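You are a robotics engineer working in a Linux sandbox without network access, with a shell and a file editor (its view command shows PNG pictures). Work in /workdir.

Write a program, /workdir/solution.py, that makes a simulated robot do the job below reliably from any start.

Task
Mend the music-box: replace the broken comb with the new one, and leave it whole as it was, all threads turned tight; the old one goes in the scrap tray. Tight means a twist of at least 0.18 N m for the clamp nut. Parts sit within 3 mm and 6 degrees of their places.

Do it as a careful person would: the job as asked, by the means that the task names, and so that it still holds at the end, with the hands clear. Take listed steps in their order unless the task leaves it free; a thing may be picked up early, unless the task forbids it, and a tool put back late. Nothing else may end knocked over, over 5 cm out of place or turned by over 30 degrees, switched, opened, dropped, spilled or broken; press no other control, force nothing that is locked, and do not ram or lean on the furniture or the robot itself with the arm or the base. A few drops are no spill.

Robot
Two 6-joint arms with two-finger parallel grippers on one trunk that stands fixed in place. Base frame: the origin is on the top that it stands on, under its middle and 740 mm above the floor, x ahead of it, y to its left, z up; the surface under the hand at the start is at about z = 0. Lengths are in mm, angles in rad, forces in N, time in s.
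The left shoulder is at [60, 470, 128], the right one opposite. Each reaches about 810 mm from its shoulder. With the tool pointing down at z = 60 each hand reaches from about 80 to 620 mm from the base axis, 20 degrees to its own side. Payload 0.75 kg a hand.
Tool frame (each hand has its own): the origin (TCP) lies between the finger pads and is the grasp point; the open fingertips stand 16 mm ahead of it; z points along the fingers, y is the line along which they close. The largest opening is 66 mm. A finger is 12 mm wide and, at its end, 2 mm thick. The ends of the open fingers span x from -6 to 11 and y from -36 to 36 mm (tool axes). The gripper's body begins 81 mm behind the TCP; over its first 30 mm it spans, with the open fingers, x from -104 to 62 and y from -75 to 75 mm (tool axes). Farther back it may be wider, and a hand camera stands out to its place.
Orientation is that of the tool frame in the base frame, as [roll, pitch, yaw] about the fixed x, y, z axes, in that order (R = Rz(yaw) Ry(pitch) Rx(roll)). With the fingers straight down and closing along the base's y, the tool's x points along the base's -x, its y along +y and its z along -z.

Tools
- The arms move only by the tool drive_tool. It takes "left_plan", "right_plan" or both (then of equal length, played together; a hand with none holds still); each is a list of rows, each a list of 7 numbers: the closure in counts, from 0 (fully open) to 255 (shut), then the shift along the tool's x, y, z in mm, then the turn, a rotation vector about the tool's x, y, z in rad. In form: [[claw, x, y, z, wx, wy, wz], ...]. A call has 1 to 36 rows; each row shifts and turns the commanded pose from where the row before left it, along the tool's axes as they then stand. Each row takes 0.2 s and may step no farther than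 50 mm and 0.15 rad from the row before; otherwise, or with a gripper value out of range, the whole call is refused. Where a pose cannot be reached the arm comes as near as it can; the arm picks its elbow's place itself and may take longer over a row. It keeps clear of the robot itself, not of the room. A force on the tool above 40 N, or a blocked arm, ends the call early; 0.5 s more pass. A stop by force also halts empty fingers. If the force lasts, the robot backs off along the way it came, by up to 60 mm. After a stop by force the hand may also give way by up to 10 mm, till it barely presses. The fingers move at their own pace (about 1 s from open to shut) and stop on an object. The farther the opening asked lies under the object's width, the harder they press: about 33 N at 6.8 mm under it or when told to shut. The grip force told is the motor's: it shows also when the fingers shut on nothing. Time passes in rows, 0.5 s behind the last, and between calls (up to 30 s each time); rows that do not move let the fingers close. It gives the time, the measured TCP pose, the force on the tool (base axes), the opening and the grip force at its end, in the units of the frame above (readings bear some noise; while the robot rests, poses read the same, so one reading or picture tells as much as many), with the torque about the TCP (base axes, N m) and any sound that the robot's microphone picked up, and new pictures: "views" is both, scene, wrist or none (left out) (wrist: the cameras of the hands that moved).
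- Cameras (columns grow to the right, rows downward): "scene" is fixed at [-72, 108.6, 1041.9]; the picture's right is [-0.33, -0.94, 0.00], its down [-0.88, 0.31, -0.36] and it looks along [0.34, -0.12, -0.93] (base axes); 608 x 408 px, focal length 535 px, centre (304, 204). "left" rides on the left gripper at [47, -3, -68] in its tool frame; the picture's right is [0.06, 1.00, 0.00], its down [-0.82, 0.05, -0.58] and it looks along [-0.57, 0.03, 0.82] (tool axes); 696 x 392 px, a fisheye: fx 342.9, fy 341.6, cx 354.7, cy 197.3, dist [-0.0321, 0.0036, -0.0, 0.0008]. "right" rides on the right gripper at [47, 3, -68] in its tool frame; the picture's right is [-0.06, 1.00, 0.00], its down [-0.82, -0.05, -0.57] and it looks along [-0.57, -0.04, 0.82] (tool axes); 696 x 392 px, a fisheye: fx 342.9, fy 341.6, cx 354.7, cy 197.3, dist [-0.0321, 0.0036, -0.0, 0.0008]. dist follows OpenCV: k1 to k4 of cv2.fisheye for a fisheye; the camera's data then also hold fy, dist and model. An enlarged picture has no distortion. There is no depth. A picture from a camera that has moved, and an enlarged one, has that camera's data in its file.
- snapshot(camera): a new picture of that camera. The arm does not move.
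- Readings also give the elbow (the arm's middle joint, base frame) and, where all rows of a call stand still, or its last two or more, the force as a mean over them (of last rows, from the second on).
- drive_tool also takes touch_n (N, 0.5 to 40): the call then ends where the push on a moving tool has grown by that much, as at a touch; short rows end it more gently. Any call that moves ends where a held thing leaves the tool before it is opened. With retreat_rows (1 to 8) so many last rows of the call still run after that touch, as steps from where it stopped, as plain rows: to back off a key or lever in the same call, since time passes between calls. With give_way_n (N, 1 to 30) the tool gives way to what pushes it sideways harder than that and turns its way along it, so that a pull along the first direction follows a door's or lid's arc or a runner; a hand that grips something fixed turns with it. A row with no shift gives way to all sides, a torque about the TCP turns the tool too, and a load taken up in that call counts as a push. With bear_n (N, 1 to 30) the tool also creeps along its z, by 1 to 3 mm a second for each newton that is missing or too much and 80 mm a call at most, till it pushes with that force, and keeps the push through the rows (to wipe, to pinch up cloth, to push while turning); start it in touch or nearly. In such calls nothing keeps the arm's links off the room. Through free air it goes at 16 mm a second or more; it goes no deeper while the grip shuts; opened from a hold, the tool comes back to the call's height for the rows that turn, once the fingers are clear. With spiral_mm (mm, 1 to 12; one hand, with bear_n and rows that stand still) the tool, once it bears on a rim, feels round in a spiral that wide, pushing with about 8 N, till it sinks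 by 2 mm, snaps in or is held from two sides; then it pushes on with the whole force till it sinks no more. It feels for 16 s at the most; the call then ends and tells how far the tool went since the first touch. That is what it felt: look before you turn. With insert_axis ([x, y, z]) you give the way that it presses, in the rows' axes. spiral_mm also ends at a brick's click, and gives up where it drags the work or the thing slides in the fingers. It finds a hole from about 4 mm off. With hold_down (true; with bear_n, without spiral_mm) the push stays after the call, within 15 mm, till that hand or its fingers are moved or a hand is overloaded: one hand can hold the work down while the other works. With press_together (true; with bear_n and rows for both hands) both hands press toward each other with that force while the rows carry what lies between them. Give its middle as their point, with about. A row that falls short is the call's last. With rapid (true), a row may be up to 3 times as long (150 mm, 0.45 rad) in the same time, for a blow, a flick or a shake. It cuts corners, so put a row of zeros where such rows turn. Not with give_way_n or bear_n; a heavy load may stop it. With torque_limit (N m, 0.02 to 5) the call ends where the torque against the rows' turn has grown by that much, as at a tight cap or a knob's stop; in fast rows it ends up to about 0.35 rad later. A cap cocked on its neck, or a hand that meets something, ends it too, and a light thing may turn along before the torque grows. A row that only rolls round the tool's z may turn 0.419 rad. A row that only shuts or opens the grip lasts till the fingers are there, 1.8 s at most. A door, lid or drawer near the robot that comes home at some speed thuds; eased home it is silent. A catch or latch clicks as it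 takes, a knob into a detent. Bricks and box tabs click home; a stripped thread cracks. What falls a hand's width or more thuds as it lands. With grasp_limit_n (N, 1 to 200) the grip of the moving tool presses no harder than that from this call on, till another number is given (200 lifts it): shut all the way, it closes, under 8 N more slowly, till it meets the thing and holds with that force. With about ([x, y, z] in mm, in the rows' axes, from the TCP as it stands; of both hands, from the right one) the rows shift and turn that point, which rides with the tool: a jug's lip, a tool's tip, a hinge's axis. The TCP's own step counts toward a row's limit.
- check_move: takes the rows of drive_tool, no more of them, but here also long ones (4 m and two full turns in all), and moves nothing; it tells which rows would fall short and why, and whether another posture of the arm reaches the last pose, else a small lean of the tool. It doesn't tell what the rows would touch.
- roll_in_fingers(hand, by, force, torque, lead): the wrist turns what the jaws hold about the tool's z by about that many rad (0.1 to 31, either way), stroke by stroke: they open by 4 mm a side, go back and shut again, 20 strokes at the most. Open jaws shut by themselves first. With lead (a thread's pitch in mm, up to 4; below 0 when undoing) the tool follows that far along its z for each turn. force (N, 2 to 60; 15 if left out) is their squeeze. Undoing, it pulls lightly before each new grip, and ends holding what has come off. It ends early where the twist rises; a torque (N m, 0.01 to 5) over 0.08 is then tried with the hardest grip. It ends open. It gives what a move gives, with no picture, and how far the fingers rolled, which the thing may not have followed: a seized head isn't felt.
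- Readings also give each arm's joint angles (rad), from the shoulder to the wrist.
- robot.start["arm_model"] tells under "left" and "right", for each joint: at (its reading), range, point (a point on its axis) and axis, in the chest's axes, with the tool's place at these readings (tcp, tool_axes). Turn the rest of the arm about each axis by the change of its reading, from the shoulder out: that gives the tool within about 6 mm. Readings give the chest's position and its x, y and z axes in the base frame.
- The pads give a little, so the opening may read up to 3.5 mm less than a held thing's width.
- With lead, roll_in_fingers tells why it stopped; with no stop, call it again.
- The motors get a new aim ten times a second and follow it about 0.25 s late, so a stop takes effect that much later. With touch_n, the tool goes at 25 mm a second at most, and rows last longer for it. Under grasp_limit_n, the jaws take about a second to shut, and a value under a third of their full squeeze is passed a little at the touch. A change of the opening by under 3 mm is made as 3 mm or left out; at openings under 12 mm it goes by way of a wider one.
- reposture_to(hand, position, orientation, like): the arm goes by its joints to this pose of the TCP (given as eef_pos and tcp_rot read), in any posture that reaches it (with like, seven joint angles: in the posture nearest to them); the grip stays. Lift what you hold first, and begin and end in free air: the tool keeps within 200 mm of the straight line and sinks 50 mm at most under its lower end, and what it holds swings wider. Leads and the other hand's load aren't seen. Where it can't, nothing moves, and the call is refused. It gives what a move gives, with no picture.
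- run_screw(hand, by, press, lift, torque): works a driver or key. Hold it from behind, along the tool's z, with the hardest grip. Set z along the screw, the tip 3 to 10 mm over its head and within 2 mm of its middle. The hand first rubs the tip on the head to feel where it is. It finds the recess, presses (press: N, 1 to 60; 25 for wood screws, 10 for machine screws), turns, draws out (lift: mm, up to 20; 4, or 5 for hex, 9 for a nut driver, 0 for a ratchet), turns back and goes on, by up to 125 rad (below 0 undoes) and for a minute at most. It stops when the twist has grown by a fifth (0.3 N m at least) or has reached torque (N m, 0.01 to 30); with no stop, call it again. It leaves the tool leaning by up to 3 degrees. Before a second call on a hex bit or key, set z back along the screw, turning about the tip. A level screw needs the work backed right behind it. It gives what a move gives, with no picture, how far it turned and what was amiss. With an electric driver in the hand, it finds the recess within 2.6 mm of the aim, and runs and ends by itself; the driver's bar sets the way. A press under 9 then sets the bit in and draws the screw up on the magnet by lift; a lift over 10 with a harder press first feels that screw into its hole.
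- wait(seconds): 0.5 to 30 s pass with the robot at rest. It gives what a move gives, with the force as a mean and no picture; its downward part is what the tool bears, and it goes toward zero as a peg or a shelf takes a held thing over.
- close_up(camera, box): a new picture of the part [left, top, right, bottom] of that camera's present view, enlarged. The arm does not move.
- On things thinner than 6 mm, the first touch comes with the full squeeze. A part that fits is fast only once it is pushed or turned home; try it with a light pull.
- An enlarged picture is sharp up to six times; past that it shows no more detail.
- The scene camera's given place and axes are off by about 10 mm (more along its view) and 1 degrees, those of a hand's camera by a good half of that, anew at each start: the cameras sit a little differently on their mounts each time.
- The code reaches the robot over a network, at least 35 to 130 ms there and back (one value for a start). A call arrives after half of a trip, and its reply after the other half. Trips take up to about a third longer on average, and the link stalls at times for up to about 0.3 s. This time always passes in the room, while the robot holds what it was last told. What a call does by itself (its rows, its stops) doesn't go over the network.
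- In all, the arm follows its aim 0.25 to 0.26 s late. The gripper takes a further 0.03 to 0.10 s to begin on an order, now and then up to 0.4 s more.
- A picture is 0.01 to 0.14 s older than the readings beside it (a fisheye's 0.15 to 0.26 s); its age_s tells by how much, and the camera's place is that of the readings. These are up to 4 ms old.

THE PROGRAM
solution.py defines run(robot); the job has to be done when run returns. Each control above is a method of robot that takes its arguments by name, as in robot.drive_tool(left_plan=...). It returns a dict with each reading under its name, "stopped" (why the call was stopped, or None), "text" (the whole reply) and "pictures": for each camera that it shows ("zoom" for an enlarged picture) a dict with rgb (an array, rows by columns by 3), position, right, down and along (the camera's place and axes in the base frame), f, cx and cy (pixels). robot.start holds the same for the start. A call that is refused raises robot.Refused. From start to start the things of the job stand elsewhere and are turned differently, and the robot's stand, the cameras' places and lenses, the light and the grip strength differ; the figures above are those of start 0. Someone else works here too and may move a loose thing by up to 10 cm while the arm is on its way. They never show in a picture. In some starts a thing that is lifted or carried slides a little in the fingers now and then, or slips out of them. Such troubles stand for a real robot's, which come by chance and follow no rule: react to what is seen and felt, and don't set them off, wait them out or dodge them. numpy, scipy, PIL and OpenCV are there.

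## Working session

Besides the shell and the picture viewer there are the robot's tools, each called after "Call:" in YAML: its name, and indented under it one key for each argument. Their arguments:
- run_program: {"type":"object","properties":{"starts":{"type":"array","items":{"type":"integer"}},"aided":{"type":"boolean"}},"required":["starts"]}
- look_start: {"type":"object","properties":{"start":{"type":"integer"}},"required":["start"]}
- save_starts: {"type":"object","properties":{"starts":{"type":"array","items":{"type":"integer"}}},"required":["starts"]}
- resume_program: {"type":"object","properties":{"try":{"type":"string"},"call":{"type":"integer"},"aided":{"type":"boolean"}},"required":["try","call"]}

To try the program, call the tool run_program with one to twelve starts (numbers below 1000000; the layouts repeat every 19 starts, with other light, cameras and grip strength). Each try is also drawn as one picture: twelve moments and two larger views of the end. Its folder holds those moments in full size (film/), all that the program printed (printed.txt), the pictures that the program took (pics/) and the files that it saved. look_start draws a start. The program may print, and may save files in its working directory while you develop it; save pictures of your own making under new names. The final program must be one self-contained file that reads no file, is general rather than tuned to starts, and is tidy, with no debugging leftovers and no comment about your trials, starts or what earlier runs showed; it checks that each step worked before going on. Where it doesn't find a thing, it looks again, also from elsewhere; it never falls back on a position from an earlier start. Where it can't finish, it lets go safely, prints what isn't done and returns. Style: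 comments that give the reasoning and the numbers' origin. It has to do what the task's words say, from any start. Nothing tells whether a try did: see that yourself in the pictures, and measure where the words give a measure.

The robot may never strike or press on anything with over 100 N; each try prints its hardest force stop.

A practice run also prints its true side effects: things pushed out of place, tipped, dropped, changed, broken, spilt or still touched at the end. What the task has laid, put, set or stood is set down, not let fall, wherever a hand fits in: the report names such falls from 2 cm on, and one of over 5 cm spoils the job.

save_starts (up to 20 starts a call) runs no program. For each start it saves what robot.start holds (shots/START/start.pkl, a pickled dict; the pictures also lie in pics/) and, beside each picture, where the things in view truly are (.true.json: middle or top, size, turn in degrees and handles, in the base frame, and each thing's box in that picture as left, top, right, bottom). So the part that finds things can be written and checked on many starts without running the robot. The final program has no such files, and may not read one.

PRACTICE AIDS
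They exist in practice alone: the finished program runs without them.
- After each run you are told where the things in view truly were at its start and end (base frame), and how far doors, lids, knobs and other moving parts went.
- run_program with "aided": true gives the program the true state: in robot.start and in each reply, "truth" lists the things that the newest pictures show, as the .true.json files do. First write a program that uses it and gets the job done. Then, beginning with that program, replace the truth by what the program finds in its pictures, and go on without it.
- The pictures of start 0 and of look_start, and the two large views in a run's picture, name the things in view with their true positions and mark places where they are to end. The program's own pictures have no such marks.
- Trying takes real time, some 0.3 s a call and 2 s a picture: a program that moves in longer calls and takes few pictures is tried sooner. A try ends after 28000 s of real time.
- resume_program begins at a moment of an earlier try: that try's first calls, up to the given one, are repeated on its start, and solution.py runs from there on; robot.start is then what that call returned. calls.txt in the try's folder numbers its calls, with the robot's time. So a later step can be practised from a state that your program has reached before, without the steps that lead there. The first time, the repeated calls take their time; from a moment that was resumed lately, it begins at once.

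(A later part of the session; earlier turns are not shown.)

View /tmp/m0.png

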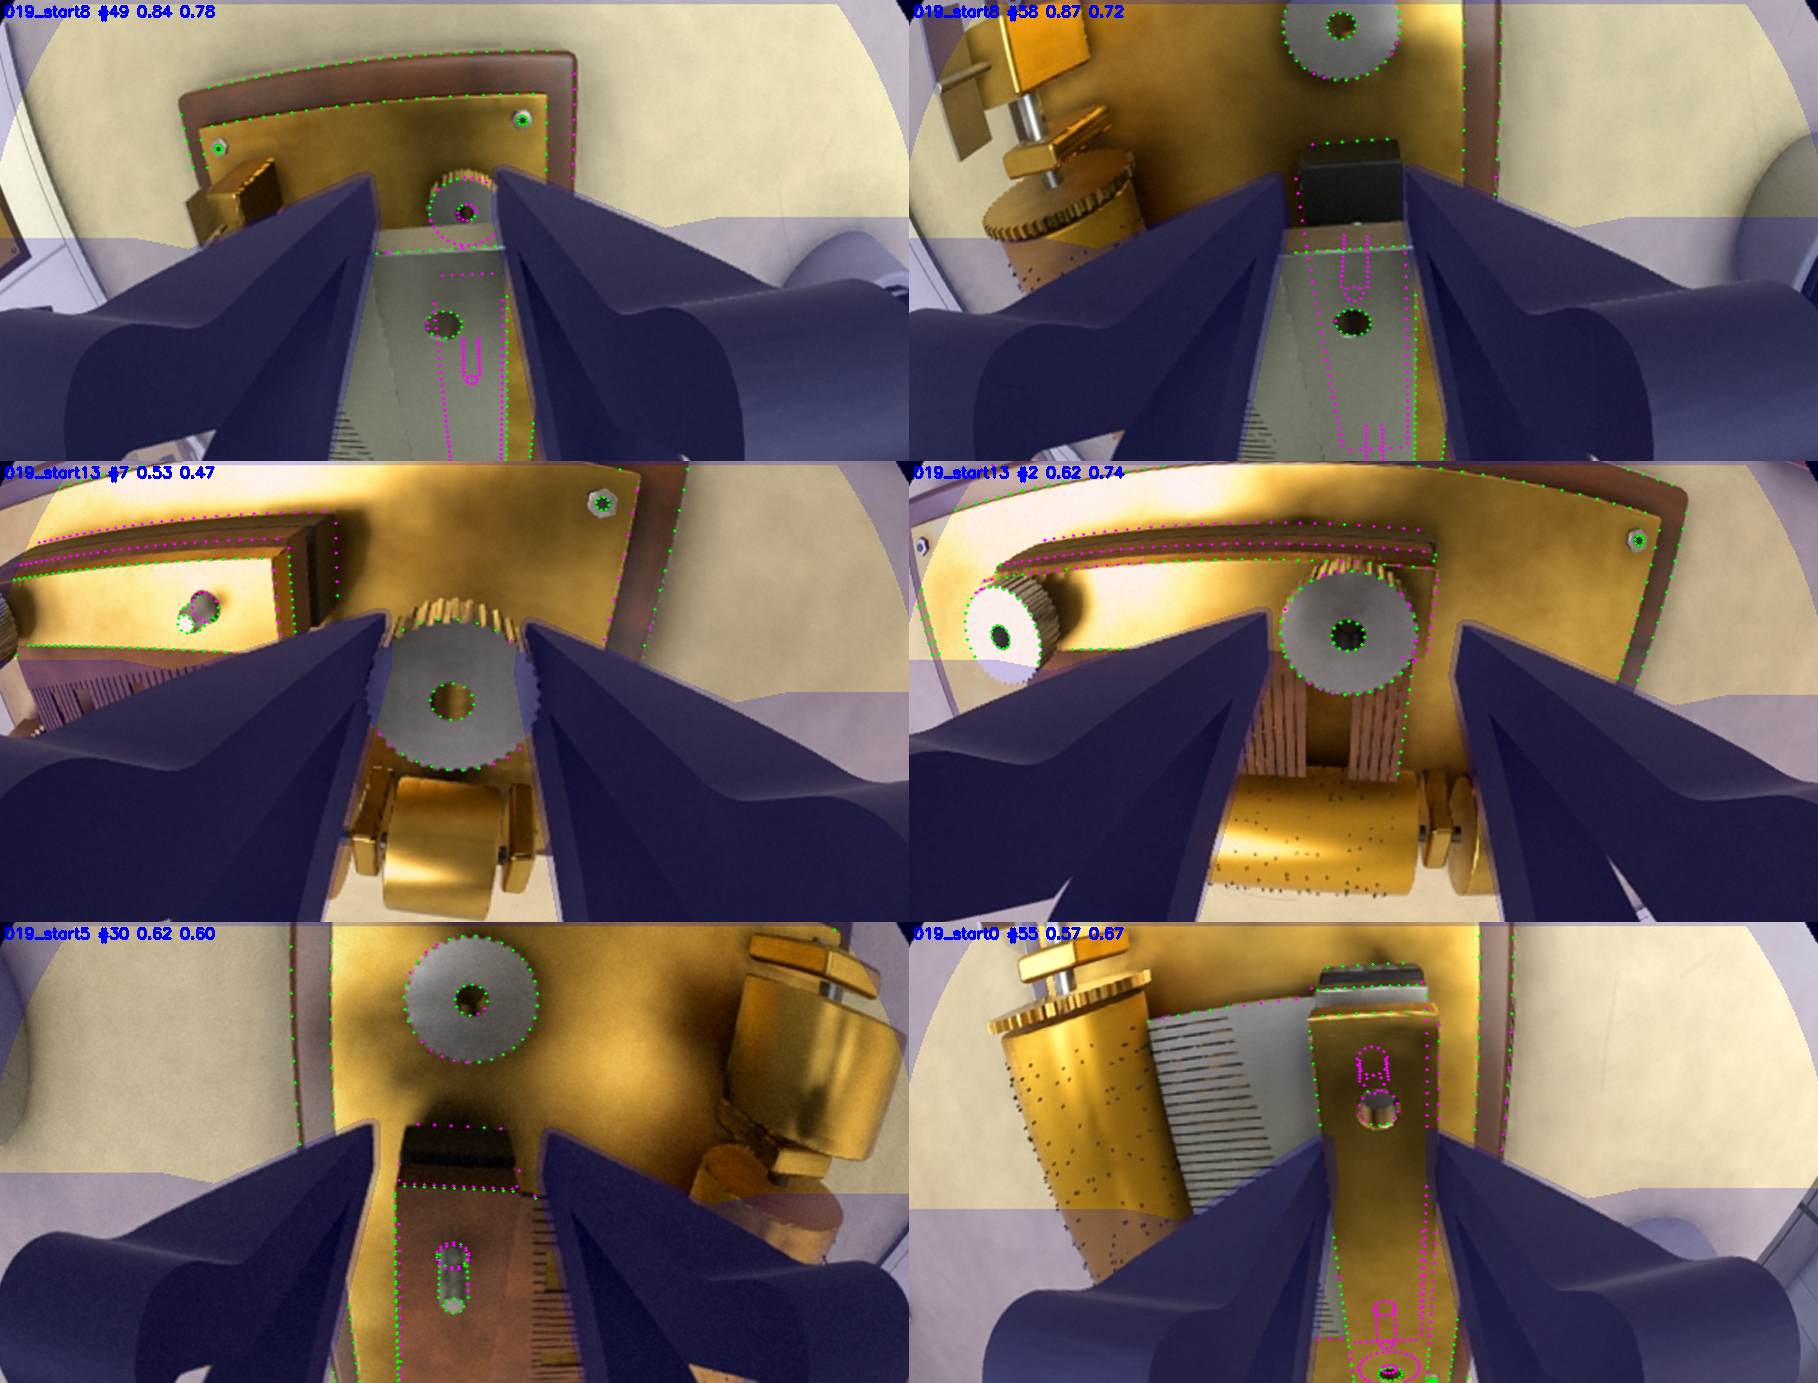

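```bash
cd /workdir && wc -l src/*.py dev/*.py && cat src/10_geometry.py src/20_vision.py
```

```text
    81 src/10_geometry.py
   322 src/20_vision.py
   172 src/30_models.py
   218 src/40_hand.py
   141 src/50_sight.py
   204 src/60_handling.py
   136 src/70_job.py
    12 dev/an3.py
    19 dev/an4.py
    26 dev/ba.py
    15 dev/box0.py
    44 dev/box1.py
    59 dev/box2.py
     8 dev/box3.py
    91 dev/dv.py
    15 dev/e1.py
    18 dev/e2.py
    32 dev/e3.py
    24 dev/e4.py
    40 dev/e5.py
    30 dev/e6.py
    28 dev/e7.py
    66 dev/fing.py
    25 dev/kin.py
    66 dev/lib0.py
    16 dev/mont.py
    30 dev/vis0.py
    23 dev/x1.py
    23 dev/x2.py
    20 dev/x3.py
    20 dev/x4.py
    28 dev/x5.py
    37 dev/x6.py
    15 dev/x7.py
    43 dev/x8.py
    16 dev/x9.py
    62 dev/xlib.py
  2225 total
import copy
import functools
import itertools
import math

import cv2
import numpy as np
from scipy.spatial.transform import Rotation


# ---------------------------------------------------------------- geometry
# Poses are 4 x 4 matrices, lengths mm, angles rad.

def pose(rot=None, pos=(0, 0, 0)):
    m = np.eye(4)
    if rot is not None:
        m[:3, :3] = rot
    m[:3, 3] = pos
    return m


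def shift(x=0.0, y=0.0, z=0.0):
    return pose(pos=(x, y, z))


def turn(vector):
    return cv2.Rodrigues(np.asarray(vector, float))[0]


def turn_vector(rot):
    return Rotation.from_matrix(rot[:3, :3]).as_rotvec()


def twist(v):
    """The pose that shifts by v[:3] and turns by the rotation vector v[3:]."""
    return pose(turn(v[3:]), v[:3])


def as_twist(m):
    return np.r_[m[:3, 3], turn_vector(m)]


def flat(x, y, heading, z=0.0):
    return twist([x, y, z, 0, 0, heading])


def inverse(m):
    return pose(m[:3, :3].T, -m[:3, :3].T @ m[:3, 3])


def apply(m, points):
    return np.asarray(points, float) @ m[:3, :3].T + m[:3, 3]


def heading_of(m):
    return math.atan2(m[1, 0], m[0, 0])


def tilt_of(m):
    return math.acos(np.clip(m[2, 2], -1, 1))


def wrap(angle):
    return (angle + math.pi) % (2 * math.pi) - math.pi


def unit(v):
    v = np.asarray(v, float)
    return v / (np.linalg.norm(v, axis=-1, keepdims=True) + 1e-12)


def levelling(m):
    """The smallest turn that sets a pose's z upright."""
    axis = np.cross(m[:3, 2], [0, 0, 1])
    return turn(unit(axis) * tilt_of(m))


def downward(pos, heading):
    """A tool pose with the fingers straight down and the tool's x (the camera's side) at that heading."""
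    c, s = math.cos(heading), math.sin(heading)
    return pose([[c, s, 0], [s, -c, 0], [0, 0, -1]], pos)


# ---------------------------------------------------------------- pictures and edge fitting

# What changes from the inside of an edge to its outside. Kinds can be combined with |.
LIGHTER, LESS_YELLOW, WARMER, LESS_RED, DARKER, YELLOWER, COOLER, REDDER = (1 << k for k in range(8))
ANY = 255


class Edges:
    """Points on a thing's edges, in its own frame, each with a direction out of the thing across that edge."""

    def __init__(self, points=(), along=(), out=(), kind=(), weight=()):
        self.points, self.along, self.out = (np.reshape(a, (-1, 3)).astype(float) for a in (points, along, out))
        self.kind = np.array(kind, int)
        self.weight = np.array(weight, float)

    def columns(self):
        return self.points, self.along, self.out, self.kind, self.weight

    def __len__(self):
        return len(self.kind)

    def __add__(self, other):
        return Edges(*(np.concatenate(pair) for pair in zip(self.columns(), other.columns())))

    def __getitem__(self, chosen):
        return Edges(*(column[chosen] for column in self.columns()))

    def moved(self, m, trust=1.0):
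        return Edges(apply(m, self.points), self.along @ m[:3, :3].T, self.out @ m[:3, :3].T, self.kind, trust * self.weight)


def line(a, b, out, kind, pitch=4.0, weight=1.0):
    a, b = np.array(a, float), np.array(b, float)
    n = max(1, int(round(np.linalg.norm(b - a) / pitch)))
    part = (np.arange(n)[:, None] + 0.5) / n
    return Edges(a + (b - a) * part, [unit(b - a)] * n, [out] * n, [kind] * n, [weight] * n)


def ring(x, y, z, radius, kind, n=24, weight=1.0):
    angle = np.arange(n) * 2 * math.pi / n
    out = np.column_stack([np.cos(angle), np.sin(angle), np.zeros(n)])
    return Edges([x, y, z] + radius * out, np.cross([0, 0, 1], out), out, [kind] * n, [weight] * n)


def upright(x, y, z0, z1, radius, eye, kind, pitch=2.0, weight=1.0):
    """The two sides of an upright rod."""
    side = unit([y - eye[1], eye[0] - x, 0])
    return sum((line([x, y, z0] + radius * out, [x, y, z1] + radius * out, out, kind, pitch, weight) for out in (side, -side)), Edges())


def outline(block, eye, kind, pitch=4.0, weight=1.0, rounding=0.0, top=False):
    """The outline of a block (x0, x1, y0, y1, z0, z1) seen from above, or with top the rim of its top face.

    A side that faces the eye ends in its lower edge, any other in its upper one.
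    """
    edges = Edges()
    margin = rounding + 1.0
    for axis in (0, 1):
        other = 1 - axis
        for sign, place in ((-1, block[2 * axis]), (1, block[2 * axis + 1])):
            lower = (eye[axis] - place) * sign > 0 and not top
            a, out = np.zeros(3), np.zeros(3)
            out[axis] = sign
            a[axis] = place - sign * rounding
            a[2] = block[4] + rounding if lower else block[5] - rounding
            sight = a - eye
            sight[other] = 0
            across = unit(out - unit(sight) * (out @ unit(sight)))
            a += rounding * across
            b = a.copy()
            a[other], b[other] = block[2 * other] + margin, block[2 * other + 1] - margin
            edges += line(a, b, across, kind, pitch, weight)
    return edges


def behind(points, eye, blocks):
    """Which points a block hides from the eye (slab test along each line of sight)."""
    hidden = np.zeros(len(points), bool)
    sight = eye - points
    sight = np.where(np.abs(sight) < 1e-9, 1e-9, sight)
    for block in blocks:
        a, b = (np.array(block[0::2]) - points) / sight, (np.array(block[1::2]) - points) / sight
        enter, leave = np.minimum(a, b).max(1), np.maximum(a, b).min(1)
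        hidden |= (enter < leave) & (leave > 0.01) & (enter < 1)
    return hidden


def clarity(step, kind):
    """From 0 to 1: how clearly these steps in a picture's layers are those of edges of these kinds."""
    best = np.zeros(step.shape[:-1], np.float32)
    for k in range(8):
        wanted = kind & (1 << k) > 0
        if np.any(wanted):
            best = np.maximum(best, step[..., k % 4] * np.float32(wanted if k < 4 else -1 * wanted))
    return np.minimum(best, 1)


class View:
    """One picture, with the camera's pose as far as it is known."""

    def __init__(self, picture, camera=None):
        self.picture = picture
        if camera is None:
            axes = np.column_stack([picture['right'], picture['down'], picture['along']])
            camera = pose(Rotation.from_matrix(axes).as_matrix(), picture['position'])
        self.camera = camera
        self.rgb = cv2.GaussianBlur(picture['rgb'].astype(np.float32), (0, 0), 0.7)
        r, g, b = cv2.split(self.rgb)
        total = r + g + b + 30
        # One layer for each kind of edge, scaled so that a step of 1 is a clear one.
        self.layers = cv2.merge([np.log(total) / 0.2, (b - g) / total / 0.08, (r - b) / total / 0.08, (g - r) / total / 0.08])
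        self.clear = np.zeros(total.shape, np.uint8)
        self.clear[3:-3, 3:-3] = 1
        if picture.get('model') == 'fisheye':
            # The lens leaves the picture's corners black.
            rows, columns = np.indices(total.shape)
            self.clear[np.hypot(columns - picture['cx'], rows - picture['cy']) > 335] = 0

    def pixels(self, points):
        """Where points in the camera's frame fall in the picture."""
        c = self.picture
        if c.get('model') == 'fisheye':
            radius = np.hypot(points[..., 0], points[..., 1]) + 1e-9
            angle = np.minimum(np.arctan2(radius, points[..., 2]), 1.5)
            scale = angle * np.polyval([*c['dist'][::-1], 1], angle ** 2) / radius
        else:
            scale = 1 / np.maximum(points[..., 2], 1e-3)
        return np.stack([c['cx'] + c['f'] * scale * points[..., 0],
                         c['cy'] + c.get('fy', c['f']) * scale * points[..., 1]], -1)

    def sights(self, pixels):
        """The lines of sight through pixels, in the camera's frame."""
        c = self.picture
        xy = (np.asarray(pixels, float) - [c['cx'], c['cy']]) / [c['f'], c.get('fy', c['f'])]
        if c.get('model') != 'fisheye':
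            return unit(np.concatenate([xy, np.ones_like(xy[..., :1])], -1))
        bent = np.linalg.norm(xy, axis=-1, keepdims=True)
        angle = bent
        for _ in range(8):
            angle = bent / np.polyval([*c['dist'][::-1], 1], angle ** 2)
        return np.concatenate([unit(xy) * np.sin(angle), np.cos(angle)], -1)

    def seen(self, place, points):
        return self.pixels(apply(inverse(self.camera) @ place, points))

    def eye(self, place):
        return (inverse(place) @ self.camera)[:3, 3]

    @staticmethod
    def sample(image, pixels, nearest=False):
        grid = pixels.reshape(len(pixels), -1, 2).astype(np.float32)
        values = cv2.remap(image, grid, None, cv2.INTER_NEAREST if nearest else cv2.INTER_LINEAR)
        return values.reshape(pixels.shape[:-1] + image.shape[2:])

    def shows(self, pixels):
        return self.sample(self.clear, pixels, nearest=True) > 0

    def cover(self, polygon, margin):
        """Marks a part of the picture as hidden."""
        corners = [np.round(np.clip(polygon, -3000, 3000)).astype(np.int32)]
        cv2.fillPoly(self.clear, corners, 0)
        cv2.polylines(self.clear, corners, True, 0, 2 * margin + 1)

    def without(self, place, blocks):
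        """The same view with a thing's blocks marked as hidden."""
        view = copy.copy(self)
        view.clear = self.clear.copy()
        for block in blocks:
            # The fisheye bends straight edges, so a long block is covered piece by piece.
            cuts = np.linspace(block[0], block[1], 5)
            for piece in zip(cuts, cuts[1:]):
                corners = self.seen(place, list(itertools.product(piece, block[2:4], block[4:])))
                view.cover(cv2.convexHull(corners.astype(np.float32))[:, 0], 4)
        return view

    def visible(self, place, model):
        edges = model(self.eye(place))
        return edges[self.shows(self.seen(place, edges.points))] if len(edges) else edges

    def trace(self, place, edges):
        """The edge points' pixels and the outward normals there."""
        at = self.seen(place, edges.points)
        along = unit(self.seen(place, edges.points + 0.1 * edges.along) - at)
        normal = np.stack([-along[:, 1], along[:, 0]], -1)
        outward = self.seen(place, edges.points + 0.1 * edges.out) - at
        return at, normal * np.sign((normal * outward).sum(-1, keepdims=True))

    def contrast(self, at, normal, kind, span):
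        step = self.sample(self.layers, at + span * normal) - self.sample(self.layers, at - span * normal)
        return clarity(step, np.reshape(kind, (-1,) + (1,) * (at.ndim - 2)))

    def find_edges(self, at, normal, kind, reach):
        """How far along its normal each point's edge lies (px), and whether one was found."""
        offsets = np.arange(-reach - 1, reach + 1.01, 0.5)
        grid = at[:, None] + offsets[None, :, None] * normal[:, None]
        normals = normal[:, None]
        slope = np.linalg.norm(self.sample(self.rgb, grid + 0.75 * normals) - self.sample(self.rgb, grid - 0.75 * normals), axis=-1)
        peak = np.zeros_like(slope, bool)
        peak[:, 2:-2] = (slope[:, 2:-2] >= slope[:, 1:-3]) & (slope[:, 2:-2] > slope[:, 3:-1])
        # A slope of 7 grey levels stands out of the grain; among clear edges the nearer one is preferred.
        worth = self.contrast(grid, normals, kind, 2.0) * peak * (slope > 7) * self.shows(grid)
        best = (worth * slope ** 0.5 * np.exp(-0.5 * (offsets / reach) ** 2)).argmax(1).clip(2, len(offsets) - 3)
        rows = np.arange(len(at))
        before, here, after = (slope[rows, best + k] for k in (-1, 0, 1))
        fine = np.clip(0.25 * (before - after) / np.minimum(before - 2 * here + after, -1e-6), -0.3, 0.3)
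        return offsets[best] + fine, worth[rows, best] > 0.35


class Fit:
    """A thing's pose as fitted to pictures; share is the part of its visible edge points that were found."""

    def __init__(self, place, share=0.0, count=0, spread=(math.inf,) * 6):
        self.place, self.share, self.count, self.spread = place, share, count, np.array(spread)

    @property
    def score(self):
        """The share, marked down where little of the thing is in view."""
        return self.share * self.count / (self.count + 12)


def fit(sightings, guess, doubt, reaches=(6, 4, 3, 2, 1.5), start=None, pivot=(0, 0, 0)):
    """Fits a thing's edges to pictures by reweighted least squares, looking ever less far (px) for them.

    sightings are pairs of a view and a model; model(eye) gives the edges seen from that point. doubt is how far
    the guess may be off: shifts along the thing's own axes, and turns about them at the pivot.
    """
    doubt = np.array(doubt, float)
    nudges = np.diag([0.01] * 3 + [1e-4] * 3)
    place = guess if start is None else start
    there = shift(*pivot)
    back = inverse(there)
    for reach in reaches:
        rows = []
        for view, model in sightings:
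            edges = view.visible(place, model)
            if len(edges):
                at, normal = view.trace(place, edges)
                slopes = [((view.seen(place @ there @ twist(n) @ back, edges.points) - at) * normal).sum(1) / n.sum() for n in nudges]
                rows.append(np.column_stack([*view.find_edges(at, normal, edges.kind, reach), edges.weight, *slopes]))
        if sum(map(len, rows)) < 8:
            return Fit(place)
        rows = np.concatenate(rows)
        offset, found, worth, slopes = rows[:, 0], rows[:, 1], rows[:, 2], rows[:, 3:]
        away = as_twist(inverse(guess @ there) @ place @ there)
        miss = offset
        for _ in range(5):
            # An edge point is good to about 0.7 px; one that lies far off the others belongs to something else.
            weight = worth * found / (1 + (miss / (0.35 * reach)) ** 2) ** 2 / 0.7 ** 2
            normal_matrix = slopes.T @ (weight[:, None] * slopes) + np.diag(doubt ** -2)
            step = np.linalg.solve(normal_matrix, slopes.T @ (weight * offset) - away / doubt ** 2)
            miss = offset - slopes @ step
        place = place @ there @ twist(step) @ back
    good = found * (np.abs(miss) < 1.0)
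    return Fit(place, worth @ good / worth.sum(), int(good.sum()), np.sqrt(np.diag(np.linalg.inv(normal_matrix))))


def search(view, model, guess, shifts, span, most=3):
    """The likeliest places of a thing, best first, among these shifts of the guess along its own axes."""
    edges = model(view.eye(guess))
    normal = view.trace(guess, edges)[1]
    at = view.seen(guess, edges.points[:, None] + shifts[None])
    weight = view.shows(at) * edges.weight[:, None]
    score = (view.contrast(at, normal[:, None], edges.kind, span) * weight).sum(0) / (weight.sum(0) + 20)
    best = []
    for _ in range(most):
        k = score.argmax()
        best.append((score[k], guess @ shift(*shifts[k])))
        score[np.linalg.norm(shifts - shifts[k], axis=1) < 4] = -1
    return best


def lattice(reach, step):
    """All shifts within these reaches along x, y and z, at these steps."""
    axes = [np.arange(-(r // s), r // s + 1) * s for r, s in zip(reach, step)]
    return np.stack(np.meshgrid(*axes), -1).reshape(-1, 3)


def scan(view, model, centre, reach, headings, step, most=4):
    """The likeliest level places of a thing within reach of a point, at these headings, best first.

    The picture is redrawn as seen from above, once for each height at which the thing has edges. Moving the thing
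    is then the same as sliding these maps.
    """
    eye = view.camera[:3, 3]
    turns = [flat(*centre[:2], heading, centre[2]) for heading in headings]
    outlines = [model(apply(inverse(place), eye)).moved(pose(place[:3, :3])) for place in turns]
    outlines = [edges[::len(edges) // 200 + 1] for edges in outlines]
    inner = np.ceil(np.broadcast_to(reach, 2) / step).astype(int)
    rim = int(max(np.abs(edges.points[:, :2]).max() for edges in outlines) / step) + 1
    xs, ys = np.meshgrid(*(centre[k] + step * np.arange(-inner[k] - rim, inner[k] + rim + 1) for k in (0, 1)), indexing='ij')

    @functools.cache
    def redrawn(height):
        pixels = view.seen(np.eye(4), np.stack([xs, ys, np.full_like(xs, centre[2] + height)], -1))
        return view.sample(view.layers, pixels), cv2.erode(view.shows(pixels).astype(np.float32), np.ones((3, 3)))

    @functools.cache
    def edge_map(height, way, kind):
        layers, shown = redrawn(height)
        return clarity(np.roll(layers, (-way[0], -way[1]), (0, 1)) - np.roll(layers, way, (0, 1)), kind) * shown

    found = []
    for place, edges in zip(turns, outlines):
        total, weights = np.zeros((2, *(2 * inner + 1)), np.float32)
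        cells = np.round(edges.points[:, :2] / step).astype(int) + rim
        ways = np.round(1.6 * unit(edges.out[:, :2])).astype(int)
        for (i, j), z, way, kind, weight in zip(cells, np.round(edges.points[:, 2] / 4) * 4, ways, edges.kind, edges.weight):
            window = np.s_[i:i + total.shape[0], j:j + total.shape[1]]
            total += weight * edge_map(z, tuple(way), kind)[window]
            weights += weight * redrawn(z)[1][window]
        # A thing that is mostly out of sight counts for less.
        score = total / (0.8 * weights + 0.2 * edges.weight.sum())
        peaks = np.argwhere(score == cv2.dilate(score, np.ones((7, 7))))
        for cell in peaks[np.argsort(-score[tuple(peaks.T)])[:most]]:
            found.append((score[tuple(cell)], shift(*(cell - inner) * step) @ place))
    best = []
    for score, place in sorted(found, key=lambda f: -f[0]):
        if len(best) < most and all(np.linalg.norm(as_twist(inverse(other) @ place) / np.repeat([4 * step, 0.2], 3)) > 1 for _, other in best):
            best.append((score, place))
    return best
```

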